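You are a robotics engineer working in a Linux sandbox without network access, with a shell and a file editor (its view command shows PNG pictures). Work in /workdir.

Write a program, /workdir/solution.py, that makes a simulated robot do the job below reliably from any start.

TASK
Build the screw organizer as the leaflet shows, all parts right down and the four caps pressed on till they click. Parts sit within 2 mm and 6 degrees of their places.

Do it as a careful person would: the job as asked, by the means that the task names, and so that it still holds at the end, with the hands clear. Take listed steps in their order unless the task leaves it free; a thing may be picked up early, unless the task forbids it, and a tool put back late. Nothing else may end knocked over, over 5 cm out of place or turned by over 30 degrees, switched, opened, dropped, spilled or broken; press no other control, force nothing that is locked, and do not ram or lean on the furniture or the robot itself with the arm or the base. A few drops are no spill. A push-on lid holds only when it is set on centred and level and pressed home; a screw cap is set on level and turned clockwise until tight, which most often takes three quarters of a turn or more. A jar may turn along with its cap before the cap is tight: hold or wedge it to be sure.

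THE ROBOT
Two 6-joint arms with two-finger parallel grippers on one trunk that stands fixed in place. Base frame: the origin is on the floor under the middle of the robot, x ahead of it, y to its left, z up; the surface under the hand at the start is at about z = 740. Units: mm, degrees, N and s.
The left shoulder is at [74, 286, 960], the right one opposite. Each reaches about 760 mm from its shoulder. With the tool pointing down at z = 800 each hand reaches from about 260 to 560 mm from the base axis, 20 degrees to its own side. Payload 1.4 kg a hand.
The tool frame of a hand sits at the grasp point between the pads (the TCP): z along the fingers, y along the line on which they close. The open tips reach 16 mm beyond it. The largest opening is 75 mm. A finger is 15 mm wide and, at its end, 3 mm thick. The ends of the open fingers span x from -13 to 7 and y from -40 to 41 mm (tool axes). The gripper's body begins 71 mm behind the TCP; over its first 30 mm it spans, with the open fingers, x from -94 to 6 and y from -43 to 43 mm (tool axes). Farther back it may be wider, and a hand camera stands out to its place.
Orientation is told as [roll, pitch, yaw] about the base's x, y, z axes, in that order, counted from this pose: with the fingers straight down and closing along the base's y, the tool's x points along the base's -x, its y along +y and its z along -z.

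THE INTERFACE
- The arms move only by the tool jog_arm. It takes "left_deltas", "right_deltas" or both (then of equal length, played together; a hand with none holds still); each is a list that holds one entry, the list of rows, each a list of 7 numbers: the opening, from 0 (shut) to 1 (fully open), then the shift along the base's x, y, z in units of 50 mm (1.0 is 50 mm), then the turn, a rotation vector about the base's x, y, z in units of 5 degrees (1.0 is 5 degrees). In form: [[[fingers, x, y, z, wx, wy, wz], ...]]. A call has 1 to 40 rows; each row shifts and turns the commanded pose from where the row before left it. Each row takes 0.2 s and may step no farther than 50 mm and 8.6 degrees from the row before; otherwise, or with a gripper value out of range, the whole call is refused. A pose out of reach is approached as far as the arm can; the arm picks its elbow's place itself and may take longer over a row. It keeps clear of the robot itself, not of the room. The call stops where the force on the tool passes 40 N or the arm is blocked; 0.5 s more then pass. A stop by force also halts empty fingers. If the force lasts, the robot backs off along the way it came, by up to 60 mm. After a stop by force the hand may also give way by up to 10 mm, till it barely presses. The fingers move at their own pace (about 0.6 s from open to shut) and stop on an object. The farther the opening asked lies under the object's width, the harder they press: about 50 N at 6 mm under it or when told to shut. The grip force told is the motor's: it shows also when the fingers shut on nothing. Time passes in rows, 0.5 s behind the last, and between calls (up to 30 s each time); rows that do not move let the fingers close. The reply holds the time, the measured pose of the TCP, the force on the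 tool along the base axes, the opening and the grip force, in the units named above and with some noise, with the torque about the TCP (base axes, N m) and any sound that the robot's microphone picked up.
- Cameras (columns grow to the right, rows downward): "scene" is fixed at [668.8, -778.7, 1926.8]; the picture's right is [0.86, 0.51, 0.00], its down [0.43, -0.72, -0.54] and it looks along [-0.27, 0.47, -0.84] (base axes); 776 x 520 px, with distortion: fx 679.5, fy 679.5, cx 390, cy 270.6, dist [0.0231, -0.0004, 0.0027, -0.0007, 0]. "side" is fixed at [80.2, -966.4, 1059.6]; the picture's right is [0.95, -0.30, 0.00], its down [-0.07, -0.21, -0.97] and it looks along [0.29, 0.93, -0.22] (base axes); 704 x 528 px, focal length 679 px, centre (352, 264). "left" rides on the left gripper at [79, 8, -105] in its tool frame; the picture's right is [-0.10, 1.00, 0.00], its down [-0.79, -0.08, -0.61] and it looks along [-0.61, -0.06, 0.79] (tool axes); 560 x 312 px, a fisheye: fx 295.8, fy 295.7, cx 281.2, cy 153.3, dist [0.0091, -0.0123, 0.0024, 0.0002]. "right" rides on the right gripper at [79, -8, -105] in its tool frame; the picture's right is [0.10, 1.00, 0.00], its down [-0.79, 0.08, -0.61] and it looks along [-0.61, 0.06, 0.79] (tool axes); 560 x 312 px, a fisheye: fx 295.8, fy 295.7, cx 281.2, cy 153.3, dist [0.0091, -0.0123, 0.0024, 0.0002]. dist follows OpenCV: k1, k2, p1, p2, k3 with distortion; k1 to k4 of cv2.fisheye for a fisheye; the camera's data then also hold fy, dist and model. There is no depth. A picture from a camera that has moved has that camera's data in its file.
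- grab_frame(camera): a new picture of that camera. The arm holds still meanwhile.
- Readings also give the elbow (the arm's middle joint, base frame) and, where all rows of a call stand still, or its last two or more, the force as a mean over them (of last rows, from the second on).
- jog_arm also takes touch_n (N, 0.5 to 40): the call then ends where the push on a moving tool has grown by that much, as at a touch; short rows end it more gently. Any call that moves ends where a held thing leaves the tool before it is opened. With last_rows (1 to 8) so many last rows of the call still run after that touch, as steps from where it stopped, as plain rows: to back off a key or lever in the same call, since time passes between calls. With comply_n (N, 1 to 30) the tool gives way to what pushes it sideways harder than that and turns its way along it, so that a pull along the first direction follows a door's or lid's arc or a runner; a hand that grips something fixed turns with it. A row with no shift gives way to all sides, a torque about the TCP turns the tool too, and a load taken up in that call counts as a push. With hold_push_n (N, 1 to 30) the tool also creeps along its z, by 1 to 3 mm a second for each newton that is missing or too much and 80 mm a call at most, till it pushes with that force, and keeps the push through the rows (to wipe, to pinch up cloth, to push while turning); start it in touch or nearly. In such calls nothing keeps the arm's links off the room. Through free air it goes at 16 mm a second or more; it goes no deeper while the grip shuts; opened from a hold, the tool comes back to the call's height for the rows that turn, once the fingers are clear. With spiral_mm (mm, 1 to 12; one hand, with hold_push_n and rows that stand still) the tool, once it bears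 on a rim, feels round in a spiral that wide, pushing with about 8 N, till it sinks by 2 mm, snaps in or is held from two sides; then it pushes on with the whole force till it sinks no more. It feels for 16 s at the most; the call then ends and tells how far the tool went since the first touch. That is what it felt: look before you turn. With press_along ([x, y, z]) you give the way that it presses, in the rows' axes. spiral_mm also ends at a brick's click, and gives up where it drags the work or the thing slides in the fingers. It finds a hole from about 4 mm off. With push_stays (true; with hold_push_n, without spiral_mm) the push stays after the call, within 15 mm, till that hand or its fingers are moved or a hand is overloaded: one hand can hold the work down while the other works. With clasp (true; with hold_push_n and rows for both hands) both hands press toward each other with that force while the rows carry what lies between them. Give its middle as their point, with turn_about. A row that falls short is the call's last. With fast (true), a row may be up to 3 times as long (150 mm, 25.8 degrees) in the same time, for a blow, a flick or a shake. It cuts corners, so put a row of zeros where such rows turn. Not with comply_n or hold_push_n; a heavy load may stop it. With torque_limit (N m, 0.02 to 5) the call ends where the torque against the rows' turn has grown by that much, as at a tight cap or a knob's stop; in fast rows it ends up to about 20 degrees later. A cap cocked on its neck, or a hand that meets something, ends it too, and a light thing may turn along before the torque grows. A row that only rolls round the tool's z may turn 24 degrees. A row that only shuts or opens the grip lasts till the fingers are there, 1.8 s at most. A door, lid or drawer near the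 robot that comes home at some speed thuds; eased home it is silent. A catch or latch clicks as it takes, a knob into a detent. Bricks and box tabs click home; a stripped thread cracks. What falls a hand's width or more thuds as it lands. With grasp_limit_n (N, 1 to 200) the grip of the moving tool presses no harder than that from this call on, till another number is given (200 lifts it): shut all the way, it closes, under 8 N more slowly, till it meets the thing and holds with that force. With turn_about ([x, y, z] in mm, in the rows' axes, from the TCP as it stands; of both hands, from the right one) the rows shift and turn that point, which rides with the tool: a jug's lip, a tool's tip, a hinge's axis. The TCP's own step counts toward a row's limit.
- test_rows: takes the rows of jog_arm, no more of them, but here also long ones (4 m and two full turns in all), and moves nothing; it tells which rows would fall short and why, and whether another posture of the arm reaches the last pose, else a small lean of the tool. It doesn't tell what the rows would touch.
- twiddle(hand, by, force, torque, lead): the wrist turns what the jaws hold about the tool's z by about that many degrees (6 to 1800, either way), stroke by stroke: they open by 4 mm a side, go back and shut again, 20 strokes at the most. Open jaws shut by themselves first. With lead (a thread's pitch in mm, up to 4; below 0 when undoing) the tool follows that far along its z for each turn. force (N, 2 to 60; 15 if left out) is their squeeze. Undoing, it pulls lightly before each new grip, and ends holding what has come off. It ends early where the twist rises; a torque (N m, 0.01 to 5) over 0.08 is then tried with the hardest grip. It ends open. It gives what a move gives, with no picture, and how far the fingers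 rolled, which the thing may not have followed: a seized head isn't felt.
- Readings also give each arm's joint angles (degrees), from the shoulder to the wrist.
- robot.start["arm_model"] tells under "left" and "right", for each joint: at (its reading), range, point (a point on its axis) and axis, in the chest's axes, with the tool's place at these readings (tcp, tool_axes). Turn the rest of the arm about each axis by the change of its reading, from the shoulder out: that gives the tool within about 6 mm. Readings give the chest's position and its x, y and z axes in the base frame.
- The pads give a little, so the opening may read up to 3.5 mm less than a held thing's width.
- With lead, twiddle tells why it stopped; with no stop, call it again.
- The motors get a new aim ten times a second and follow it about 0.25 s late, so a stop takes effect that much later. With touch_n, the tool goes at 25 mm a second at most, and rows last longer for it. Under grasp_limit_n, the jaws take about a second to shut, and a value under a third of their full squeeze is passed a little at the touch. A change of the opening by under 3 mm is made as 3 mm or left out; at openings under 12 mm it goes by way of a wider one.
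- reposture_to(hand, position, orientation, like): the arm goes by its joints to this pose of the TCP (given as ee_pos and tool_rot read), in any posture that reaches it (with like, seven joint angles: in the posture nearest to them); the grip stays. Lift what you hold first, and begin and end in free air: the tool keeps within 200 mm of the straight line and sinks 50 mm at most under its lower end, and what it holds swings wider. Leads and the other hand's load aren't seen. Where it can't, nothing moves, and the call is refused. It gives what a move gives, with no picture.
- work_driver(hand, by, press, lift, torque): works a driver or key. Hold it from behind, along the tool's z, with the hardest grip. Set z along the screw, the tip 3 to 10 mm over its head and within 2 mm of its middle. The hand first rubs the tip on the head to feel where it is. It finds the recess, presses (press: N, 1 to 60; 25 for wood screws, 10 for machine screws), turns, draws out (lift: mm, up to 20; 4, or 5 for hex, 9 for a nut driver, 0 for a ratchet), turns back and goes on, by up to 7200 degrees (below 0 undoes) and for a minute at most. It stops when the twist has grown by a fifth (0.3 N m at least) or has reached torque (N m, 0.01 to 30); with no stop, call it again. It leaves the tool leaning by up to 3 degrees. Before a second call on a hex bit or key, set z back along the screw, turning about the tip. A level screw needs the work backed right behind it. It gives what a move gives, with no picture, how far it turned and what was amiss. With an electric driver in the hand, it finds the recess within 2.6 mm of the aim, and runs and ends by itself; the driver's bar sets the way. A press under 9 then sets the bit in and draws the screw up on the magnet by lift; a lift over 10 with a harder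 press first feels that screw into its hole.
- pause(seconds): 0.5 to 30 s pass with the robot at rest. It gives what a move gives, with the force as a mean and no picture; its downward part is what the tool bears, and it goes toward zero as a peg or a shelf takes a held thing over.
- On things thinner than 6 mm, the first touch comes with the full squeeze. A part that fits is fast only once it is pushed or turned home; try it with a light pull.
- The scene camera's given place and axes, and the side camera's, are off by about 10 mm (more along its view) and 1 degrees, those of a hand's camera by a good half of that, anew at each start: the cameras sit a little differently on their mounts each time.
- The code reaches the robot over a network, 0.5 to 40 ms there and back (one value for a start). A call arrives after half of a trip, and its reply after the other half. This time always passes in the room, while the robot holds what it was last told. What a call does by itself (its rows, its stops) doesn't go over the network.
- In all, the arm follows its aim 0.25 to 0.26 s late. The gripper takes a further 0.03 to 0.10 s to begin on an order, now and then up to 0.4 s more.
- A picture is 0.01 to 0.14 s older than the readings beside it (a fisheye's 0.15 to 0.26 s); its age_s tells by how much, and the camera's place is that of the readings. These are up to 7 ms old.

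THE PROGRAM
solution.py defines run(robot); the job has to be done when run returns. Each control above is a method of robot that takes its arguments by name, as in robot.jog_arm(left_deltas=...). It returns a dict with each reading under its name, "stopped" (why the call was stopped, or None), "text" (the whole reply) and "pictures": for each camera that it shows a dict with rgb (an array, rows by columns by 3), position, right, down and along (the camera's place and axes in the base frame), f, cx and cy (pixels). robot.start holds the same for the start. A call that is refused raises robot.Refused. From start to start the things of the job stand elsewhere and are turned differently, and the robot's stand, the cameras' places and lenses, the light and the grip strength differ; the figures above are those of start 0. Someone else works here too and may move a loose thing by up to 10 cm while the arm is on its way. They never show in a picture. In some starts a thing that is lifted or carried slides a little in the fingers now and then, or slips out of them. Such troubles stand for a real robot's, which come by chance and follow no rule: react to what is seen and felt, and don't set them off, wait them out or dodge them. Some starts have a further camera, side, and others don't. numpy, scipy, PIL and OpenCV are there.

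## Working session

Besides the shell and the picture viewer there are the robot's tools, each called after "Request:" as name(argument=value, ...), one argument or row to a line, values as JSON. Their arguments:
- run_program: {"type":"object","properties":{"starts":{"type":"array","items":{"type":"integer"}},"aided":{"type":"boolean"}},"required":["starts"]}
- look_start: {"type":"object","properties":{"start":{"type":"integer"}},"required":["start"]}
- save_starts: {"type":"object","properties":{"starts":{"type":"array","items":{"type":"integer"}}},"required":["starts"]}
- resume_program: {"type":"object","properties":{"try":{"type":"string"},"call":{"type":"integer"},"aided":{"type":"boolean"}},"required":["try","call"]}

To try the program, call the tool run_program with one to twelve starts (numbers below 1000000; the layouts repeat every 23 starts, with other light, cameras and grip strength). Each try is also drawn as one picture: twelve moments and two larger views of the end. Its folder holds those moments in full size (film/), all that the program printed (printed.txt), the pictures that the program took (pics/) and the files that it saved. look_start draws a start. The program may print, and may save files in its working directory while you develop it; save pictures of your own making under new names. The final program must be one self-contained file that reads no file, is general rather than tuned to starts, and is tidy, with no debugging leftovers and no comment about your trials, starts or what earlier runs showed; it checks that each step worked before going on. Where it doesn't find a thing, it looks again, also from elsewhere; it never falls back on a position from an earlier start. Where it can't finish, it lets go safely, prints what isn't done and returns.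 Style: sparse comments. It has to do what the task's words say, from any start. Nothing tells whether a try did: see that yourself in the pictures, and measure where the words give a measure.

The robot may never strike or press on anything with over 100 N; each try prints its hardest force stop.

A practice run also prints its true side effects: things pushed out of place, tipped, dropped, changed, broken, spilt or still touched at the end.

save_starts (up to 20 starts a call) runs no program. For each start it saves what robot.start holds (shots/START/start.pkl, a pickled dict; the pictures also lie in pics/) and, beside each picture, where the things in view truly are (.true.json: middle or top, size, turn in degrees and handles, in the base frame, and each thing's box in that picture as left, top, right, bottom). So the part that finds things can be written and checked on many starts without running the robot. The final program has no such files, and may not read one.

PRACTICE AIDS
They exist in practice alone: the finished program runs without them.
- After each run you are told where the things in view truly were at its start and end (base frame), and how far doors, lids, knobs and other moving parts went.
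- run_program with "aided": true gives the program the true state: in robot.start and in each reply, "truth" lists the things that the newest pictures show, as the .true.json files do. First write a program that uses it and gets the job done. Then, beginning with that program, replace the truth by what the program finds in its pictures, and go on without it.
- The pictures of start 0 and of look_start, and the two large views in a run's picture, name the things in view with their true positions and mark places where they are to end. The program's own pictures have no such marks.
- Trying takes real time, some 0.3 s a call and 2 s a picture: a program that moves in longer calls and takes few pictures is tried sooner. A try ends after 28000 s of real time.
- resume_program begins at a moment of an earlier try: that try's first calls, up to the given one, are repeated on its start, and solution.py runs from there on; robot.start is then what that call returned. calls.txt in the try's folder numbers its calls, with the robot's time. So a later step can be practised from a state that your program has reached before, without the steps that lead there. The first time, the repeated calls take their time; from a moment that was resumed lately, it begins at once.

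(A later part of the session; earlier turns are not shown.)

View /workdir/v/a.png

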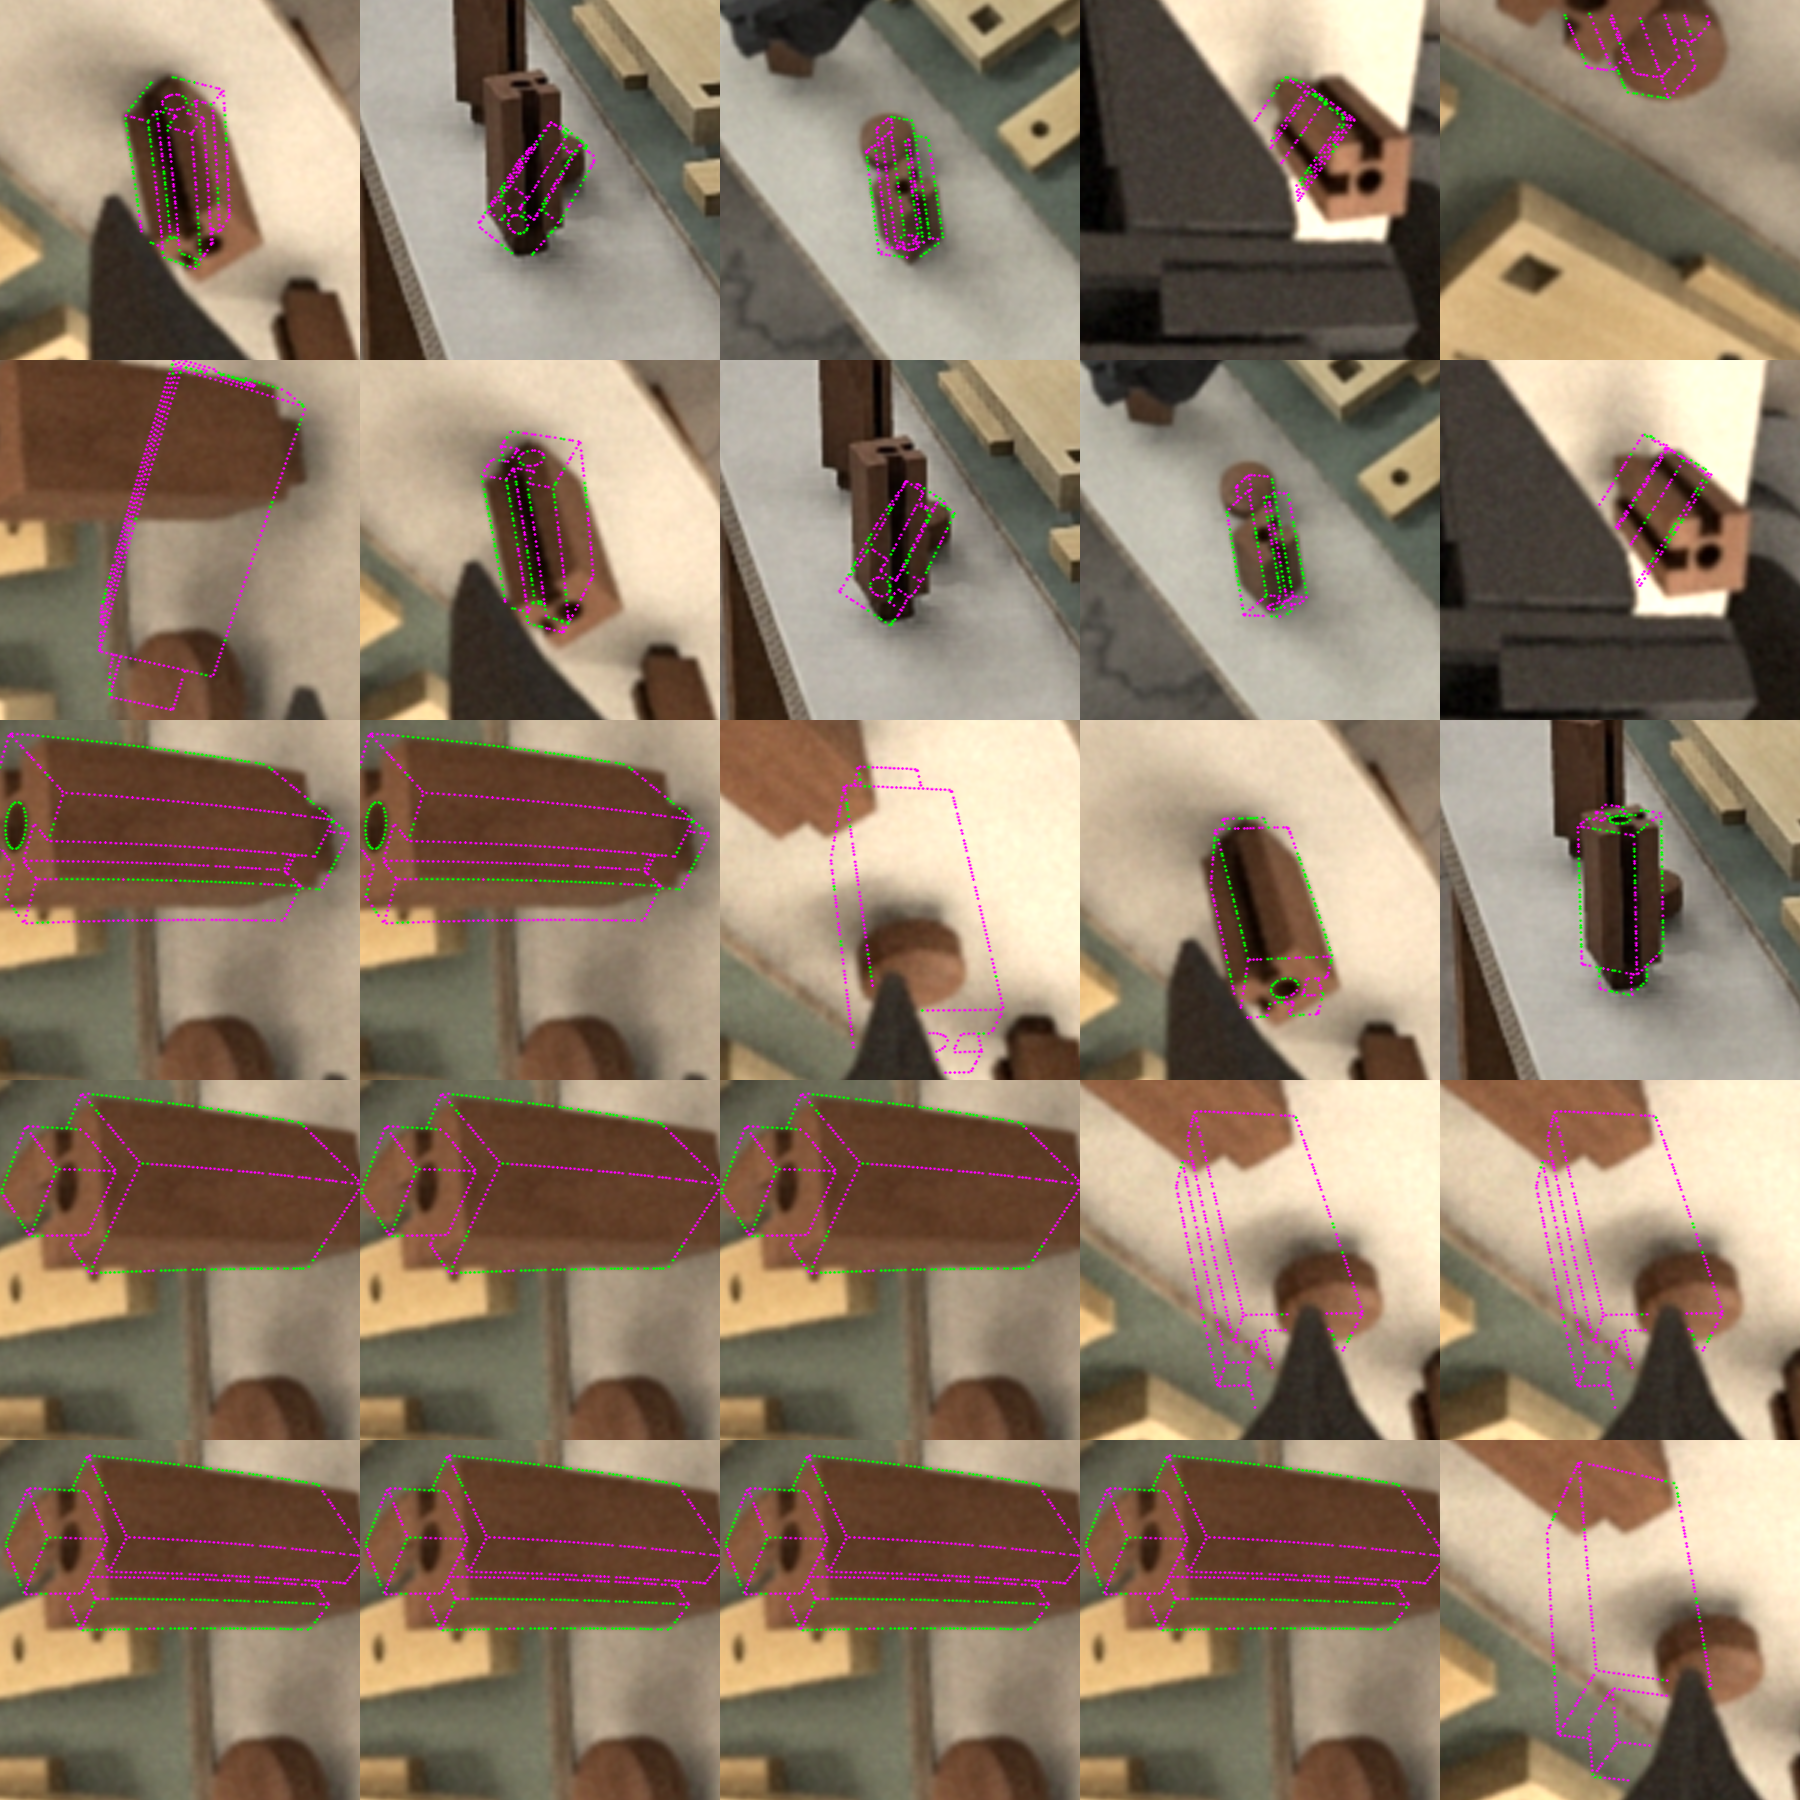

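```bash
cd /workdir && cat src/d_arm.py
```

```text
# ---------------------------------------------------------------- arm kinematics

SHOULDER, UPPER, FORE, KINK, WRIST = 20.0, 264.0, 252.2, 13.76 * DEG, 74.0
TCP_IN_WRIST = np.array([44.0, 0, 166.2])
FLIP = np.array([-1, 1, -1])
TABLE_HEIGHT = 740


class Chain:
    """Six joints: swing, shoulder, elbow, wrist pitch, wrist lean and tool roll (radians, robot's base frame)."""

    def __init__(self, model, chest, side):
        self.root = np.array([*np.add(model['point'][0], chest)[:2], model['point'][1][2] + chest[2]])
        self.sign, self.zero = np.array([side, 1, 1, 1, side, side]), np.array([0, 0, 0, 0, 90, 0])
        ends = (np.delete(np.array(model['range']), 2, 0).T - self.zero) * self.sign * DEG
        self.low, self.high = ends.min(0), ends.max(0)
        self.low[2], self.low[4], self.high[4] = KINK + 10.5 * DEG, -84 * DEG, 84 * DEG

    def links(self, q, stretch=np.zeros(6)):
        """Frames of the upper arm, the forearm, the wrist and the tool."""
        a, b, c, d, e, f = np.moveaxis(np.asarray(q) / DEG, -1, 0)
        upper = pose(self.root) @ turn(Z, a) @ shift(X, SHOULDER + stretch[..., 0]) @ turn(Y, b)
        fore = upper @ shift(Z, UPPER + stretch[..., 1]) @ turn(Y, c - KINK / DEG)
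        wrist = fore @ shift(Z, FORE + stretch[..., 2]) @ turn(Y, d + KINK / DEG) @ pose(WRIST * Z + stretch[..., 3:])
        return upper, fore, wrist, wrist @ turn(X, e) @ turn(Z, f) @ pose(TCP_IN_WRIST)

    def tool(self, q):
        return self.links(q)[3]

    def solve(self, T, least_bend=0):
        """Joint angles for tool poses; one that needs a straighter elbow is drawn in toward the shoulder."""
        R = T[..., :3, :3]
        w = T[..., :3, 3] - R @ TCP_IN_WRIST - self.root
        swing = np.arctan2(w[..., 1], w[..., 0])
        c, s = np.cos(swing)[..., None], np.sin(swing)[..., None]
        out, across, up = c * R[..., 0, :] + s * R[..., 1, :], c * R[..., 1, :] - s * R[..., 0, :], R[..., 2, :]
        pitch = np.arctan2(out[..., 2], up[..., 2]) % (2 * np.pi)
        r, z = norm(w[..., :2]) - SHOULDER - WRIST * np.sin(pitch), w[..., 2] - WRIST * np.cos(pitch)
        bend = np.arccos(np.clip((r * r + z * z - UPPER ** 2 - FORE ** 2) / (2 * UPPER * FORE), -1, np.cos(least_bend)))
        shoulder = np.arctan2(r, z) - np.arctan2(FORE * np.sin(bend), UPPER + FORE * np.cos(bend))
        return np.stack([swing, shoulder, bend + KINK, pitch - shoulder - bend - KINK,
                         -np.arcsin(np.clip(across[..., 2], -1, 1)), np.arctan2(across[..., 0], across[..., 1])], -1)

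    def room(self, q):
        """Degrees left to the nearest joint limit or to a nearly straight elbow."""
        return np.minimum((q - self.low) * [1, 1, 0.5, 1, 1, 1], self.high - q).min(-1) / DEG

    @staticmethod
    def load(q):
        """About what gravity puts on each joint, in N m."""
        pitch = q[..., 1:4].sum(-1)
        wrist = np.sin(pitch) * (1.05 + 0.71 * np.cos(q[..., 4]))
        elbow = wrist + 5.7 * np.sin(q[..., 1] + q[..., 2] - KINK)
        none = np.zeros_like(pitch)
        return np.stack([none, elbow + 9.45 * np.sin(q[..., 1]), elbow, wrist, 0.71 * np.sin(q[..., 4]) * np.cos(pitch), none], -1)


def told_pose(place, angles):
    T = pose(place)
    T[:3, :3] = Rotation.from_euler('xyz', angles, degrees=True).as_matrix() * FLIP
    return T


def read_pose(reply, hand):
    return told_pose(reply[hand + '_ee_pos'], reply[hand + '_tool_rot'])


class Calibration:
    """A Kalman filter for all that sets the true arm off from its readings, fed by its own camera.

    The rows of x: the stand, joint zeros, sag, play taken up by gravity, link lengths, the camera's mount,
    and joint errors that hold only near the present posture.
    """

    def __init__(self, chain, mount):
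        self.chain, self.nominal_mount = chain, mount
        self.kit = pose([450, 0, TABLE_HEIGHT])
        lengths, angles = np.ones(6), np.full(6, DEG)
        both = np.r_[lengths[:3], angles[:3]]
        self.x = np.array([both * [0, 0, 0, 0, -.6, 0], 0 * angles, angles * [0, .055, .025, .08, .02, 0],
                           angles * [0, 0, 0, .16, .14, 0], 0 * lengths, 0 * both, 0 * angles])
        self.sd = np.array([both * [20, 20, 3, .4, .6, 1.2], angles * [.01, .7, .7, 2.2, 2.2, 2.6],
                            angles * [0, .03, .03, .08, .06, 0], angles * [0, 0, 0, .08, .08, 0], lengths,
                            both * [6, 6, 7, .6, .6, .7], angles * [.04, .03, .03, .08, .1, .06]])
        self.P = np.diag(self.sd.ravel() ** 2)

    def _offsets(self, q, x):
        load = self.chain.load(q)
        return x[..., 1, :] + x[..., 2, :] * load + x[..., 3, :] * np.tanh(5 * load) + x[..., 6, :]

    def _stand(self, x):
        root = pose(self.chain.root)
        return inv(self.kit) @ nudge(root, x[..., 0, :]) @ inv(root)

    @property
    def stand(self):
        return self._stand(self.x)

    def links(self, q, x=None):
        x = self.x if x is None else x
        stand = self._stand(x)
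        return [stand @ T for T in self.chain.links(q + self._offsets(q, x), x[..., 4, :])]

    def tool(self, q):
        return self.links(q)[3]

    def mount(self, x=None):
        return nudge(self.nominal_mount, (self.x if x is None else x)[..., 5, :])

    def rough(self, T, least_bend=0):
        """Joint angles for tool poses, good to a millimetre or two."""
        q = self.chain.solve(inv(self.stand) @ T, least_bend)
        return q - self._offsets(q, self.x)

    def solve(self, T):
        aim = T
        for _ in range(4):
            q = self.rough(aim, 13 * DEG)
            aim = nudge(aim, gap(T, self.tool(q)))
        return q

    def predict(self, measure):
        """A pose as a function of the state: its value, covariance and Jacobian."""
        steps = np.maximum(self.sd.ravel(), 1e-6) * 1e-3
        poses = measure(self.x + np.vstack([0 * steps, np.diag(steps)]).reshape(-1, *self.x.shape))
        J = (gap(poses[1:], poses[0]) / steps[:, None]).T
        cov = J @ self.P @ J.T
        return poses[0], cov + np.diag(np.diag(cov)) * 0.05 ** 2 + spread(0.12, 0.02), J

    def update(self, T, cov, J, fit):
        pull = np.linalg.inv(cov)
        gain = self.P @ J.T @ pull
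        self.x = self.x + (gain @ gap(fit.T, T)).reshape(self.x.shape)
        self.P = self.P - gain @ (cov - fit.cov) @ gain.T
        self.P = (self.P + self.P.T) / 2

    def slide(self, offset):
        self.kit = self.kit @ offset
        self.P = self.P + np.diag((self.sd * np.r_[0.1, [0.02] * 5, 1][:, None]).ravel() ** 2)

    def drift(self, travel):
        keep = np.ones_like(self.x)
        keep[6] = 0.9 * np.exp(-abs(travel) / (8 * DEG))
        self.x = self.x * keep
        keep = keep.ravel()
        self.P = self.P * np.outer(keep, keep) + np.diag((1 - keep ** 2 + 0.002 ** 2) * self.sd.ravel() ** 2)


# ---------------------------------------------------------------- driving one arm

PLAY = np.array([.18, .07, .035, .05, .1, .08]) * DEG
FRICTION = np.array([.38, .2, .15, .62, .66, .75]) * DEG
FRICTION_PER_LOAD = np.array([0, .125, .125, .2, .65, 0]) * DEG
BIAS_PER_LOAD = np.array([0, -.022, -.03, -.04, -.43, 0]) * DEG
LAG = np.array([.06, .06, .06, .18, .14, .14])
PULSE_START = np.array([.24, .72, .7, .48, .42, .38]) * DEG
PULSE_YIELD = np.array([.54, .67, .85, .51, .5, .49])
PULSE_SCATTER = np.array([.08, .17, .25, .14, .08, .08]) * DEG
STIFFNESS = np.array([80, 80, 80, 10, 10, 10])
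SHOULDER_JOINT = np.eye(6)[1]
ROW_S, ROW_MM, ROW_DEG = 0.2, 48, 8.3
ROW_UNIT, ROW_GRAIN = np.repeat([50, 5 * DEG], 3), np.repeat([0.1, 0.01 * DEG], 3)


class Arm:
    """Joint-space control through jog_arm.

    read is what the motors tell, q the links' angles behind the play, and aim what was commanded. To move a
    joint, its aim is set past its friction; at rest the aim lies where friction holds the joint fast.
    """

    def __init__(self, robot, hand):
        start = robot.start
        self.robot, self.hand, self.side = robot, hand, 1 if hand == 'left' else -1
        self.chain = Chain(start['arm_model'][hand], start['chest position'], -self.side)
        self.lens = View(start['pictures'][hand])
        self.model = Calibration(self.chain, inv(read_pose(start, hand)) @ self.lens.told)
        self.read = self._motors(start)
        self.q, self.aim, self.command = self.read.copy(), self.read.copy(), None
        self.bias, self.friction = self.unhindered = np.zeros(6), FRICTION
        self.opening = self.asked = min(start[hand + '_opening'], FULL_OPEN)
        self.part = self.grip = self.planned = self.width = self.other = None
        self.clicks = self.misses = 0
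        self.anchored = False

    @property
    def tool(self):
        return self.model.tool(self.q)

    @property
    def gape(self):
        return max(self.opening, self.asked)

    def bodies(self, q=None):
        links = self.model.links(self.q if q is None else q)
        return gripper(links[3], self.opening, FINGER_SEEN) + [Body(s, T) for s, T in zip(LINKS, links)]

    def points(self, q, opening):
        """Points on the fingers, on the rest of the hand with the wrist, and on the arm, at postures q."""
        upper, fore, wrist, tool = self.model.links(q)
        return (move(tool, finger_points(opening)),
                np.concatenate([move(tool, PALM.skin(12)), move(wrist, LINKS[2].skin(24))], -2),
                np.concatenate([move(upper, LINKS[0].skin(36)), move(fore, LINKS[1].skin(36))], -2))

    def _motors(self, reply):
        """The motors' angles that agree best with the rounded pose and joint readings."""
        T = read_pose(reply, self.hand)
        q = self.chain.solve(T)
        joints = (np.delete(reply[self.hand + '_joint angles'], 2) - self.chain.zero) * self.chain.sign * DEG
        J = slopes(lambda q: gap(self.chain.tool(q), T) / np.repeat([1, DEG], 3), q) * DEG
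        return q + np.linalg.solve(J.T @ J + np.eye(6), np.clip(joints - q, -0.3 * DEG, 0.3 * DEG))

    def take(self, read, path=()):
        """Takes a new reading, reached by way of the given motor angles."""
        before = self.q
        for row in [*path, read]:
            self.q = np.clip(self.q, row - PLAY, row + PLAY)
        self.read = read
        if len(path):
            self.model.drift(self.q - before)
        if self.part is not None:
            self.part.T = self.tool @ self.grip

    def _lead(self, q, way):
        """How far the aim lies from the motors' angles q while they move that way, or rest (way 0)."""
        load = self.chain.load(q)
        return self.bias + BIAS_PER_LOAD * load + way * (self.friction + FRICTION_PER_LOAD * abs(load))

    def _learn(self, missing, way):
        missing = np.clip(missing, -0.6 * DEG, 0.6 * DEG)
        self.bias = np.clip(self.bias + 0.1 * missing, -0.6 * DEG, 0.6 * DEG)
        self.friction = np.clip(self.friction + 0.08 * missing * way, FRICTION - 0.3 * DEG, FRICTION + 0.4 * DEG)

    def _row(self, T):
        """The row to a commanded pose, rounded as the robot rounds it, so that no error adds up."""
        step = np.round(gap(T, self.command) / ROW_GRAIN) * ROW_GRAIN
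        self.command = nudge(self.command, step)
        return [float(self.asked / FULL_OPEN), *(step / ROW_UNIT).tolist()]

    def _anchor(self):
        """Sets the robot's commanded pose to where the arm is, as rows tell only changes of it."""
        T = self.chain.tool(self.read)
        place, angles = T[:3, 3].round(1), Rotation.from_matrix(T[:3, :3] * FLIP).as_euler('xyz', degrees=True).round(1)
        self.aim, self.command = self.read, told_pose(place, angles)
        try:
            self.robot.reposture_to(hand=self.hand, position=place.tolist(), orientation=angles.tolist())
            self.anchored = True
        except self.robot.Refused as refusal:
            note('ANCHOR', refusal)

    def send(self, aims):
        """Commands a list of joint aims, one to a row, splitting rows that are too long. Gives the new reading."""
        if not self.anchored:
            self._anchor()
        rows, last = [], self.aim
        for aim in np.clip(aims, self.chain.low + 0.01, self.chain.high - 0.01):
            mm, degrees = apart(self.chain.tool(aim), self.chain.tool(last))
            n = int(max(mm / ROW_MM, degrees / ROW_DEG)) + 1
            rows += list(last + np.outer(np.arange(1, n + 1) / n, aim - last))
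            last = aim
        for batch in batches(np.array(rows), 40):
            deltas = [[self._row(T) for T in self.chain.tool(batch)]]
            self.anchored = False
            reply = self.robot.jog_arm(**{self.hand + '_deltas': deltas})
            self.aim = batch[-1]
            self.clicks += 'snap' in reply['text'] or 'click' in reply['text']
            for arm in (self, self.other):
                arm.opening = reply[arm.hand + '_opening']
            self.other.take(self.other._motors(reply))
            self.force = np.array(reply.get(self.hand + '_mean force', reply[self.hand + '_ft_force']))
            extra = [l for l in reply['text'].split('\n') if not l.startswith(('left_', 'right_', 'chest', 'time_s')) and 'joints allow' not in l]
            if extra: note('TEXT', self.hand, extra)
            if reply['stopped'] or 'short by' in reply['text']:
                self.aim, self.other.anchored = self._motors(reply), False
                self.take(self.aim, [self.aim])
                raise Stopped(f'the {self.hand} arm was stopped: {reply["stopped"] or "out of reach"}')
            self.anchored = True
        return self._motors(reply)

    def follow(self, path, free=True):
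        """Moves the links along joint angles, one to a row. Unless free, the tool may meet something."""
        path = np.where(abs(np.asarray(path) - self.q).max(0) < 0.1 * DEG, self.q, path)
        steps = np.diff(np.vstack([self.q, path]), axis=0)
        ways = np.array(list(itertools.accumulate(np.sign(steps.round(7)), lambda old, new: np.where(new, new, old))))
        motors = np.where(ways, path + ways * PLAY, self.read)
        aims = motors + self._lead(path, ways) + LAG / ROW_S * np.vstack([steps[1:] + steps[:-1], 0 * steps[:1]]) / 2
        far = (abs(motors - self.read).max(0) > 0.6 * DEG) & free
        read = self.send([*aims, aims[-1], aims[-1]] + [motors[-1] + self._lead(path[-1], 0)] * free)
        self._learn(far * (motors[-1] - read), ways[-1])
        self.take(read, np.where(far, motors + read - motors[-1], read))

    def travel(self, waypoints):
        """A smooth move through joint waypoints."""
        dense = interpolate([self.q, *waypoints], 1.0)
        tool = self.chain.tool(dense)
        mm, degrees = apart(tool[1:], tool[:-1])
        rows = np.r_[0, np.cumsum(np.max([mm / 40, degrees / 7.5, abs(np.diff(dense, axis=0)).max(1) / (9 * DEG)], 0))]
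        self.bias, self.friction = self.unhindered
        self.follow(resample(dense, rows, ease(int(rows[-1] + 2.5)) * rows[-1]))
        note('    travel', self.hand, (self.q - dense[-1]) / DEG, self.bias / DEG, (self.friction - FRICTION) / DEG)
        miss = abs(self.q - dense[-1]).max() / DEG - 1 / (dense[-1, 2] - KINK)
        self.anchored &= miss < 0.7
        if miss > 2.5:
            raise Trouble(f'the {self.hand} arm was held up')
        self.unhindered = self.bias, self.friction

    def line(self, T, speed=50, free=True):
        """A straight move of the tool to the pose T; tells whether it got there."""
        d = gap(T, self.tool)
        n = int(max(norm(d[:3]) / speed, norm(d[3:]) / DEG / 15) / ROW_S + 2.5)
        self.bias, self.friction = self.unhindered
        self.follow(self.model.solve(nudge(self.tool, np.outer(ease(n), d))), free)
        if free: note('    line', self.hand, gap(self.tool, T)[:3])
        return apart(self.tool, T)[0] < 6 + 2.5 / (self.q[2] - KINK)

    def pulse(self, step):
        """A small step of some joints, by a short push past their friction."""
        way, before = np.sign(step), self.read
        wanted = np.where(way, self.q + step + way * PLAY - before, 0)
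        push = before + self._lead(before, way) + way * PULSE_START + wanted / PULSE_YIELD
        read = self.send([push, before + wanted + self._lead(before, 0)])
        stuck = (read - before) * way < 0.03 * DEG
        self._learn(abs(way) * (wanted + before - read) / PULSE_YIELD + stuck * way * 0.15 * DEG, way)
        self.take(read, [read])

    def trim(self, errors, tries):
        """Small steps of as few joints as will do, until all errors(tool pose) are under 1 or nearly as small as they get."""
        for count in range(tries):
            error = errors(self.tool)
            worst, options = abs(error).max(), []
            A = slopes(lambda q: errors(self.model.tool(q)), self.q)
            for use in grid(*[(0, 1)] * 6)[1:]:
                step = -np.linalg.solve((A * use).T @ (A * use) + np.eye(6) / DEG ** 2, (A * use).T @ error)
                scatter = norm(A.T) * use * (PULSE_SCATTER + 0.2 * abs(step))
                left = norm(A @ step + error) ** 2
                if left < 0.7 * error @ error:
                    options.append((left + scatter @ scatter, step))
            expected, step = min(options, key=lambda option: option[0], default=(np.inf, None))
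            if worst < 1 or step is None or worst < 1.9 and expected > 0.9 * error @ error:
                return count
            if abs(step).max() > 0.9 * DEG:
                self.follow(self.q + np.outer(ease(3), step))
            else:
                self.pulse(step)
            note('   trim', error, step / DEG)
        return tries

    def reach(self, T, speed=50, within=1.0):
        """A straight move that ends within so many millimetres and degrees."""
        if apart(self.tool, T)[0] < 4 or self.line(T, speed):
            self.trim(lambda tool: gap(tool, T) / np.repeat([within, within * DEG], 3), 4)
        if apart(self.tool, T)[0] > within + 4.5:
            raise Trouble(f'the {self.hand} hand has met something')

    def drag(self, way, mm):
        """Draws a heavy thing along, with a force that grows for as long as it stays put."""
        start, force, gone = self.tool[:3, 3], 6, 0
        while gone < mm and force < 22 and self.opening > 10:
            self.press(force * way, self.tool[:3, 3])
            before, gone = gone, (self.tool[:3, 3] - start) @ way
            note('  drag', force, self.tool[:3, 3] - start, gap(self.chain.tool(self.aim), self.chain.tool(self.read))[:3], self.force, self.opening)
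            force += 1.5 * (gone - before < 3)
        self.rest(4)

    def dip(self, angle, free):
        """Lowers or raises the tool by the shoulder alone, while friction holds all other joints still."""
        self.follow(self.q + np.outer(ease(5), angle * SHOULDER_JOINT), free)

    def press(self, force, point, rows=3):
        """Pushes with a force through a point, by setting the aim as far off as the joints' springs need."""
        local = move(inv(self.tool), point)
        give = slopes(lambda q: move(self.model.tool(q), local[None])[:, 0], self.q).T @ force / 1000 / STIFFNESS
        aim = self.read + give + self._lead(self.read, np.clip(give / (0.5 * DEG), -1, 1))
        self.take(self.send([*(self.aim + np.outer(np.arange(1, rows + 1) / rows, aim - self.aim)), aim, aim]))

    def rest(self, rows=1):
        aim = self.read + self._lead(self.read, 0)
        self.take(self.send(self.aim + np.outer(np.arange(1, rows + 1) / rows, aim - self.aim)))

    def set_fingers(self, opening):
        self.asked = float(np.clip(opening, 0, FULL_OPEN))
        self.take(self.send([self.aim] * 2))


def slopes(function, q):
    values = function(q + np.vstack([np.zeros(6), np.eye(6) * 1e-4]))
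    return (values[1:] - values[0]).T / 1e-4


def ease(n):
    """Fractions of a move at the ends of n rows, slow at the start and slower at the end."""
    speed = np.minimum(np.minimum((np.arange(n) + 1) / 2, (np.arange(n, 0, -1) - 0.4) / 2.6), 1)
    return np.cumsum(speed) / speed.sum()


def resample(path, marks, at):
    return np.stack([np.interp(at, marks, column) for column in np.transpose(path)], 1)


def interpolate(waypoints, degrees):
    lengths = abs(np.diff(waypoints, axis=0)).max(1) / DEG + 1e-6
    marks = np.r_[0, np.cumsum(lengths)]
    return resample(waypoints, marks, np.union1d(np.arange(0, marks[-1], degrees), marks))
```

```bash
cd /workdir && cat src/p_main.py; grep -n "class Part" -A32 src/b_models.py; grep -n "def haul" -A42 src/k_handle.py src/h_plan.py
```

```text
# ---------------------------------------------------------------- the job

PATIENCE = 10


class Builder:
    def __init__(self, robot):
        self.scene = Scene(robot)
        self.mover = Mover(self.scene)
        self.looker, self.planner = Looker(self.scene, self.mover), Planner(self.scene, self.mover)
        self.handler = Handler(self.scene, self.mover)
        self.part = self.site = None
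        self.done_before = self.hauls = 0

    def open_sites(self, kind):
        return [site for site in kind.sites if not any(part.site is site for part in self.scene.parts)]

    def carry(self, part, site):
        """Takes a part to a site, through as many hands as it needs. Gives pictures of it as it was let go."""
        for _ in range(7):
            holds, T = self.planner.holds(part, site)
            if not part.held:
                self.handler.pick(holds[0], part, T)
            elif len(holds) > 1:
                self.handler.hand_over(*holds[:2], self.planner.meetings(part.kind, *holds[:2], 6, 40000))
            else:
                return Insertion(self.handler, self.planner, holds[0].arm, site).run()
        raise Trouble(f'the {part.kind.name} does not come to lie right in the hand')

    def locate(self, part, views=()):
        """Finds a part that was let go in or over its site. Gives how high its keys stand."""
        kind, site, others, views = part.kind, part.site, self.scene.bodies(part), list(views)
        rise = max(part.T[2, 3] - site[2, 3], 0)
        middle = shift(Z, -rise / 2) @ part.T
        for look in range(4):
            if look or not views:
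                views = views[-2:] + (self.looker.close_up(part, views) or self.scene.shoot(*self.scene.mounts))
            home = refit(part.solid, site, kind.foot(site), kind.slack(site), views, others)
            free = refit(part.solid, middle, middle, spread((0.8, 0.8, 1 + rise / 2), 2), views, others, 2)
            fit = free if free.score > home.score + 0.06 * home.count else home
            note(' LOCATE', 'home', gap(home.T, site) / np.repeat([1, DEG], 3), 'q %.2f n %d s %.0f' % (home.quality, home.count, home.score),
                 'free', gap(free.T, site) / np.repeat([1, DEG], 3), 'q %.2f n %d s %.0f' % (free.quality, free.count, free.score))
            if fit.quality > (0.52 if fit is home else 0.66) and fit.count > 50:
                break
        if kind is POST:
            rival = max((refit(part.solid, T, T, spread(0.7, 1), views, others) for T in look_alikes(kind, fit.T)), key=lambda fit: fit.score)
            note(' RIVAL', apart(rival.T, fit.T), rival.score - fit.score, fit.count)
            fit = rival if rival.score > fit.score + 12 + 0.06 * fit.count else fit
        off = move(fit.T, kind.keys) - move(site, kind.keys)
        if fit.quality > 0.4:
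            part.T = fit.T
        part.certain = fit.quality > 0.4 and norm(off[:, :2]).max() < 6 and fit.T[2, 2] > 0.96
        if not part.certain:
            part.site = None
            raise Trouble(f'the {kind.name} is not in its place')
        return off[:, 2]

    def finish(self, part, views=()):
        """Checks a part that was let go in its site, and pushes it down until it is home."""
        snaps = part.kind is CAP
        for force in {CAP: (22, 28, 32, None), LONG_DIVIDER: (None,)}.get(part.kind, (5, 10, 18, None)):
            if snaps and self.scene.clicks > part.clicks_before:
                note(' FINAL', '[0]')
                part.T, part.home = part.site, True
                return
            rises = self.locate(part, views)
            if rises.max() < (1.5 if force is None else -np.inf if snaps else 1):
                note(' FINAL', gap(part.T, part.site) / np.repeat([1, DEG], 3))
                part.home = True
                return
            if force:
                along = np.clip((rises - rises.mean()) @ part.kind.keys[:, 0] / 8, -40, 40) * bool(part.kind.stock)
                spot = move(part.T, np.array([along, 0, part.solid.high[2]]))
                views = self.handler.push(*self.planner.poke(part, spot, rises.mean()), rises.mean(), force)
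        part.site = None
        raise Trouble(f'the {part.kind.name} does not go down')

    def stride(self, goal):
        """The grip and the pull that walk the mat toward lying so far ahead of its first place, if it needs one."""
        left = goal - move(self.scene.slid, np.outer(span(HOLDER_Y), Y))[:, 0]
        k = abs(left).argmax()
        grip = abs(left[k]) > 8 and self.planner.haul_grip(SIGNS[k])
        return grip and (*grip, np.clip(left[k], -STRIDE, STRIDE))

    def haul(self, stride):
        self.hauls += 1
        for part in self.scene.loose:
            part.certain &= part.kind is not CAP or apart(part.T, np.array(CAP.stores))[0].min() < 8
        self.handler.haul(*stride)
        self.take_stock()

    def put_mat_back(self):
        """Pushes the mat toward its first place if it has gone far from there."""
        ends = np.outer(span(RACK_Y), Y)
        for _ in range(4):
            self.scene.follow_kit()
            stride = norm(move(self.scene.slid, ends) - ends).max() > SLID_LIMIT and self.stride(0)
            if not stride:
                return
            self.handler.haul(*stride)

    def next_job(self):
        """The part to work on and where it is to go, or None when all are home."""
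        scene = self.scene
        unchecked = [part for part in scene.parts if part.site is not None and not part.home]
        if self.part is not None and self.part.held:
            for part in unchecked:
                part.home = self.locate(part).max() < 1.5
            undone = scene.done < self.done_before and self.part.kind.stores
            return self.part, self.planner.free_store(self.part) if undone else self.site
        self.done_before = scene.done
        if unchecked:
            return unchecked[0], unchecked[0].site
        for kind in ORDER:
            sites = self.open_sites(kind)
            if not sites:
                continue
            far = kind is LONG_DIVIDER and len(sites) == 2 and scene.kit[0, 3] - scene.slid[0, 3] > FAR_X
            stride = far and self.hauls < 6 and self.stride(-HAUL)
            cap = kind in (POST, LONG_DIVIDER) and self.planner.stray_cap(bool(stride))
            if cap:
                return cap, self.planner.free_store(cap)
            if stride:
                self.haul(stride)
                return self.next_job()
            loose = [part for part in scene.loose if part.kind is kind]
            if not loose:
                raise Trouble(f'no {kind.name} is found')
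            return self.planner.jobs(kind, loose, sites)[0]

    def step(self):
        """Deals with one more part; tells whether there was one."""
        self.scene.follow_kit()
        job = self.next_job()
        if job is None:
            return False
        part, site = self.part, self.site = job
        views = self.carry(part, site) if part.site is None else []
        if on_base(site):
            self.finish(part, views)
        else:
            self.locate(part, views)
            part.site = None
        self.part = None
        return True

    def get_clear(self):
        """Notes what the hands have lost and raises them off the work."""
        arms = self.scene.arms
        for arm in arms:
            if arm.part is not None:
                with contextlib.suppress(Stopped):
                    arm.rest()
                if arm.opening < arm.width - GIVE:
                    arm.part.held, arm.part.T, arm.part = False, None, None
        if arms[0].part is arms[1].part is not None:
            self.handler.open(arms[0])
        for arm in sorted(arms, key=lambda arm: arm.part is not None):
            if arm.part is None:
                self.mover.separate(arm)
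            else:
                arm.part.held = True
            if self.mover.spare(arm, arm.q[None], NOBODY)[0] < 0:
                self.mover.leave(arm, upward(arm.tool))

    def take_stock(self):
        """Finds out where the kit and all loose parts are."""
        scene = self.scene
        if not scene.mounts and not scene.find_kit():
            for arm in scene.arms:
                self.mover.park(arm)
            raise Trouble('the kit is not found')
        self.get_clear()
        scene.follow_kit()
        for part in scene.loose:
            if not part.certain:
                part.views = []
                self.looker.inspect(part)
        if any(part.T is None for part in scene.parts):
            self.looker.find_missing()
        for part in scene.loose:
            self.planner.enrich(part)

    def blame(self):
        """After a step has failed: the part in work counts it, and loose ones near a hand may have been moved."""
        if self.part is not None:
            self.part.fails += 1
        for part in self.scene.loose:
            if not part.kind.stock and any(apart(arm.tool, part.T)[0] < 90 for arm in self.scene.arms):
                part.certain = False

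    def build(self):
        troubles = collections.Counter()
        while max(troubles.values(), default=0) < PATIENCE:
            try:
                self.take_stock()
                while self.step():
                    pass
                return
            except (Trouble, self.scene.robot.Refused) as trouble:
                note('TROUBLE', trouble)
                print('Trying again:', trouble)
                troubles[self.scene.done] += 1
                self.blame()

    def withdraw(self):
        """Sets down what is still held and takes both hands away."""
        for _ in range(4):
            try:
                self.get_clear()
                for arm in self.scene.arms:
                    if arm.part is not None:
                        self.handler.put_down(arm, self.planner.resting_place(arm))
                if self.scene.mounts:
                    self.put_mat_back()
                for arm in self.scene.arms:
                    self.mover.park(arm)
                return
            except (Trouble, self.scene.robot.Refused) as trouble:
                print('Withdrawing:', trouble)


def run(robot):
    builder = Builder(robot)
    builder.build()
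    builder.withdraw()
    left = collections.Counter(part.kind.name for part in builder.scene.parts if not part.home)
    if left:
        print('Not in place:', ', '.join(f'{count} x {name}' for name, count in left.items()))
    else:
        print('The organizer is built.')
163:class Part(Body):
164-    """One loose part. T is None while it is not known where it is.
165-
166-    site is the place that it was let go in, and home tells that it was found right down in it.
167-    clicks_before counts the clicks that had been heard when it was brought there.
168-    """
169-
170-    def __init__(self, kind, T=None):
171-        super().__init__(kind.solid, T)
172-        self.kind, self.site, self.fails, self.clicks_before = kind, None, 0, 0
173-        self.held = self.home = False
174-        self.views, self.certain = [], T is not None
175-
176-    def settle(self, fit, views):
177-        """Takes the pose found in some pictures."""
178-        self.T, self.views = fit.T, seeing(views, self.kind, fit.T)
179-        self.certain = fit.quality > (0.55 if self.kind.stock else 0.68) and fit.lead > 22 and len(self.views) > 1
src/k_handle.py:144:    def haul(self, arm, tool, mm):
src/k_handle.py-145-        """Slides the mat along x by one of its holders."""
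src/k_handle.py-146-        arm.asked = HOLDER_OPENING
src/k_handle.py-147-        self.mover.come(arm, tool, Z, 20)
src/k_handle.py-148-        self.scene.shoot(arm)
src/k_handle.py-149-        arm.reach(shift(Z, 14) @ tool, 30, 3)
src/k_handle.py-150-        arm.reach(tool, 25, 1.5)
src/k_handle.py-151-        try:
src/k_handle.py-152-            arm.set_fingers(0)
src/k_handle.py-153-            note('  haul', gap(arm.tool, tool) / np.repeat([1, DEG], 3), arm.opening)
src/k_handle.py-154-            arm.drag(np.sign(mm) * X, abs(mm))
src/k_handle.py-155-        finally:
src/k_handle.py-156-            arm.set_fingers(HOLDER_OPENING)
src/k_handle.py-157-        self.mover.leave(arm, Z)
src/k_handle.py-158-
src/k_handle.py-159-    def bear_down(self, arm, point, forces):
src/k_handle.py-160-        """Presses harder step by step, until a part clicks or the hand begins to slide off."""
src/k_handle.py-161-        start, clicks = move(inv(arm.tool), point), arm.clicks
src/k_handle.py-162-        with contextlib.suppress(Stopped):
src/k_handle.py-163-            for force in forces:
src/k_handle.py-164-                arm.press(-force * Z, move(arm.tool, start))
src/k_handle.py-165-                moved = move(arm.tool, start) - point
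src/k_handle.py-166-                note(' BEAR', force, moved, arm.force, arm.clicks > clicks)
src/k_handle.py-167-                if arm.clicks > clicks or norm(moved[:2]) > 4 + abs(moved[2]) / 2:
src/k_handle.py-168-                    break
src/k_handle.py-169-        arm.rest(3)
src/k_handle.py-170-
src/k_handle.py-171-    def push(self, arm, tool, depth, force):
src/k_handle.py-172-        """Pushes a part down with the shut fingertips. Gives a picture of it afterwards."""
src/k_handle.py-173-        arm.asked = 0
src/k_handle.py-174-        self.mover.come(arm, tool, Z, 20, depth + force)
src/k_handle.py-175-        self.scene.shoot(arm)
src/k_handle.py-176-        arm.reach(shift(Z, 5) @ tool, 30)
src/k_handle.py-177-        arm.line(shift(Z, -depth - 1) @ tool, 25, False)
src/k_handle.py-178-        self.bear_down(arm, move(arm.tool, TIP * Z), np.linspace(4, force, int(force / 6) + 1))
src/k_handle.py-179-        self.mover.leave(arm, Z)
src/k_handle.py-180-        return self.scene.shoot(arm)
--
src/h_plan.py:284:    def haul_grip(self, side):
src/h_plan.py-285-        """An arm and a tool pose to grip the holder on one side of the base, or None. Leaning out, the wrist pulls best."""
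src/h_plan.py-286-        flip, x, tilt = grid(SIGNS, np.arange(-90, 81, 10), np.arange(0, 51, 10)).T
src/h_plan.py-287-        tools = frame(np.outer(flip, Y), turn(Y, -tilt)[:, :3, :3] @ -Z, np.outer(x, X) + side * HOLDER_Y * Y)
src/h_plan.py-288-        tools[:, 2, 3] = MAT_Z + 2.5 - lowest(FINGER[1], tools)
src/h_plan.py-289-        widths = np.full(len(tools), HOLDER_OPENING)
src/h_plan.py-290-        options = [(cost, arm, tool) for arm in self.scene.arms for cost, tool in
src/h_plan.py-291-                   zip(hand_costs(arm, tools, widths, widths, self.mover.room(), 30) + 5 * np.cos(tilt * DEG), tools)]
src/h_plan.py-292-        cost, arm, tool = min(options, key=lambda option: option[0])
src/h_plan.py-293-        note('  haul grip', cost, arm.hand, tool[:3, 3], tool[:3, 2], arm.model.rough(tool) / DEG)
src/h_plan.py-294-        return (arm, tool) if cost < 15 else None
src/h_plan.py-295-
src/h_plan.py-296-
src/h_plan.py-297-def starts_of(kind, picks, places, chance=0):
src/h_plan.py-298-    """The grasps by which each arm may pick a part, with their costs and those of going on to its site."""
src/h_plan.py-299-    G, widths, weak = kind.grasps
src/h_plan.py-300-    return [Start(arm, G, widths, reach.cost + weak + chance * RANDOM.random(len(G)), reach.poses, places[arm].cost)
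src/h_plan.py-301-            for arm, reach in picks.items()]
src/h_plan.py-302-
src/h_plan.py-303-
src/h_plan.py-304-def cheapest(reaches):
src/h_plan.py-305-    return min(reach.cost.min() for reach in reaches.values())
```

```bash
cd /workdir && for s in 114 102; do echo == $s; grep -E "drag|haul|TEXT|TROUBLE|slid|STRIDE" runs/023_start$s/dev.txt | cut -c1-230 | head -50; done; ls runs/022*; for d in runs/022_*; do echo $d; grep -E "drag|haul|TEXT|TROUBLE|slid|STRIDE" $d/dev.txt | cut -c1-200 | head -24; done
```

```text
== 114
  haul grip 4.580212685746108 right [ -30.   -168.     26.38] [ 0.77  0.   -0.64] [  1.96  35.34 129.66 -36.29   1.09   2.71]
STRIDE -30.0 call 24
  haul [ 0.41  0.91  1.31  0.11 -0.16  0.32] 29.9
  drag 6 [-1.5  -0.71 -2.07] [-47.6    0.66 -40.36] [3.52 0.4  4.93] 29.9
  drag 7.5 [-2.32 -0.71 -2.84] [-59.93  -0.39 -48.47] [5.37 0.32 5.59] 29.9
  drag 9.0 [-3.45 -0.73 -3.61] [-69.74  -1.19 -53.98] [7.2  0.32 4.93] 29.9
TEXT right ['stops so far: 1', 'stopped in row 5 (right hand): the arm was blocked (hand on something outside); the commanded pose is now the measured one']
TEXT right ['stops so far: 1']
TROUBLE the right arm was stopped: stopped in row 5 (right hand): the arm was blocked (hand on something outside); the commanded pose is now the measured one
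TEXT right ['stops so far: 1']
slid [0. 0. 0. 0. 0. 0.] call 37
  haul grip 4.743523445761745 right [ -30.   -168.     26.38] [ 0.77  0.   -0.64] [  1.69  35.43 129.16 -36.05   1.04   2.81]
STRIDE -30.0 call 37
TEXT right ['stops so far: 1']
TEXT right ['stops so far: 1']
TEXT right ['stops so far: 1']
TEXT right ['stops so far: 1']
  haul [-1.04  0.12 -0.4   0.11  0.09 -0.07] 29.8
TEXT right ['stops so far: 1']
  drag 6 [-1.49 -0.03 -1.81] [-48.47  -0.74 -40.61] [ 3.74 -0.86  3.58] 29.8
TEXT right ['stops so far: 1']
  drag 7.5 [-2.52 -0.05 -2.61] [-60.16  -0.84 -47.91] [ 6.55 -0.01  4.4 ] 29.8
TEXT right ['stops so far: 1']
  drag 9.0 [-4.35 -0.09 -4.06] [-70.21   0.04 -52.92] [7.96 0.12 4.24] 29.8
TEXT right ['stops so far: 2', 'stopped in row 5 (right hand): the arm was blocked (hand on something outside); the commanded pose is now the measured one']
TEXT right ['stops so far: 2']
TROUBLE the right arm was stopped: stopped in row 5 (right hand): the arm was blocked (hand on something outside); the commanded pose is now the measured one
TEXT right ['stops so far: 2']
slid [0. 0. 0. 0. 0. 0.] call 50
  haul grip 4.654883046389426 right [ -30.   -168.     26.38] [ 0.77  0.   -0.64] [  1.68  35.45 129.19 -36.01   1.04   2.9 ]
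STRIDE -30.0 call 50
TEXT right ['stops so far: 2']
TEXT right ['stops so far: 2']
TEXT right ['stops so far: 2']
TEXT right ['stops so far: 2']
  haul [-0.04 -0.36 -0.41 -0.02  0.17  0.01] 29.8
TEXT right ['stops so far: 2']
  drag 6 [-1.67 -0.04 -1.7 ] [-48.23  -1.43 -40.59] [ 3.4  -0.37  5.02] 29.8
TEXT right ['stops so far: 2']
  drag 7.5 [-2.48 -0.1  -2.38] [-60.31  -0.73 -47.86] [ 4.79 -0.04  5.82] 29.8
TEXT right ['stops so far: 2']
  drag 9.0 [-3.57 -0.13 -3.37] [-70.96  -1.36 -53.25] [ 6.24 -0.09  6.45] 29.8
TEXT right ['stops so far: 3', 'stopped in row 5 (right hand): the arm was blocked (hand on something outside); the commanded pose is now the measured one']
TEXT right ['stops so far: 3']
TROUBLE the right arm was stopped: stopped in row 5 (right hand): the arm was blocked (hand on something outside); the commanded pose is now the measured one
TEXT right ['stops so far: 3']
slid [0. 0. 0. 0. 0. 0.] call 63
  haul grip 4.633340005919251 right [ -30.   -168.     26.38] [ 0.77  0.   -0.64] [  1.72  35.39 129.25 -35.99   1.06   3.1 ]
STRIDE -30.0 call 63
TEXT right ['stops so far: 3']
== 102
  haul grip 5.143857601954126 right [ -90.   -168.     26.38] [ 0.77  0.   -0.64] [-15.29  30.73 139.12 -38.71  -9.59 -11.  ]
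STRIDE -30.0 call 24
  haul [-0.06  0.05  0.02  0.01  0.21  0.04] 29.8
  drag 6 [-1.56 -0.02 -1.54] [-46.71   6.04 -34.74] [ 6.78 -0.39  3.93] 29.8
  drag 7.5 [-2.54  0.2  -2.26] [-58.4    5.82 -41.31] [7.78 0.55 3.56] 29.8
  drag 9.0 [-5.17  0.9  -4.01] [-67.21   6.74 -44.82] [8.32 1.32 4.2 ] 29.8
  drag 10.5 [-6.19  1.23 -4.69] [-80.23   9.25 -50.44] [9.19 1.14 5.64] 29.8
TEXT right ['stops so far: 1', 'stopped in row 5 (right hand): the arm was blocked; the commanded pose is now the measured one']
TEXT right ['stops so far: 1']
TROUBLE the right arm was stopped: stopped in row 5 (right hand): the arm was blocked; the commanded pose is now the measured one
TEXT right ['stops so far: 1']
slid [0. 0. 0. 0. 0. 0.] call 39
  haul grip 4.829495257558011 right [ -90.   -168.     26.38] [ 0.77  0.   -0.64] [-15.41  30.53 139.35 -38.7   -9.57 -11.06]
STRIDE -30.0 call 39
TEXT right ['stops so far: 1']
TEXT right ['stops so far: 1']
TEXT right ['stops so far: 1']
TEXT right ['stops so far: 1']
  haul [ 1.17 -0.59  1.25  0.12 -0.18 -0.15] 29.8
TEXT right ['stops so far: 1']
  drag 6 [-1.22  0.2  -1.49] [-46.72   5.15 -34.88] [ 5.95 -0.42  3.81] 29.8
TEXT right ['stops so far: 1']
  drag 7.5 [-1.99  0.05 -2.03] [-57.99   5.95 -41.36] [6.51 0.85 4.09] 29.8
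TEXT right ['stops so far: 1']
  drag 9.0 [-3.91  0.58 -3.35] [-67.48   6.95 -45.76] [7.31 1.33 4.55] 29.8
TEXT right ['stops so far: 2', 'stopped in row 5 (right hand): the arm was blocked; the commanded pose is now the measured one']
TEXT right ['stops so far: 2']
TROUBLE the right arm was stopped: stopped in row 5 (right hand): the arm was blocked; the commanded pose is now the measured one
TEXT right ['stops so far: 2']
slid [0. 0. 0. 0. 0. 0.] call 52
  haul grip 4.838927003824585 right [ -70.   -168.     26.38] [ 0.77  0.   -0.64] [-14.41  32.6  134.63 -36.14  -8.9  -10.46]
STRIDE -30.0 call 52
TEXT right ['stops so far: 2']
TEXT right ['stops so far: 2']
TEXT right ['stops so far: 2']
TEXT right ['stops so far: 2']
  haul [ 1.18 -1.07  0.88 -0.05 -0.35 -0.23] 29.8
TEXT right ['stops so far: 2']
  drag 6 [-1.3   0.41 -1.24] [-46.5    4.74 -36.75] [4.35 0.86 3.41] 29.8
TEXT right ['stops so far: 2']
  drag 7.5 [-1.74  0.54 -1.73] [-58.68   4.63 -43.33] [6.74 0.66 5.02] 29.8
TEXT right ['stops so far: 2']
  drag 9.0 [-3.66  1.07 -3.06] [-67.67   5.4  -47.81] [7.7  2.06 5.06] 29.8
TEXT right ['stops so far: 2']
  drag 10.5 [-5.71  1.64 -4.6 ] [-78.36   7.34 -52.16] [8.85 1.86 5.83] 29.8
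TEXT right ['stops so far: 3', 'stopped in row 5 (right hand): the arm was blocked; the commanded pose is now the measured one']
TEXT right ['stops so far: 3']
TROUBLE the right arm was stopped: stopped in row 5 (right hand): the arm was blocked; the commanded pose is now the measured one
TEXT right ['stops so far: 3']
slid [0. 0. 0. 0. 0. 0.] call 66
calls.pkl
calls.txt
dev.txt
film
film.png
pics
printed.txt
solution.py
runs/022_start132
```

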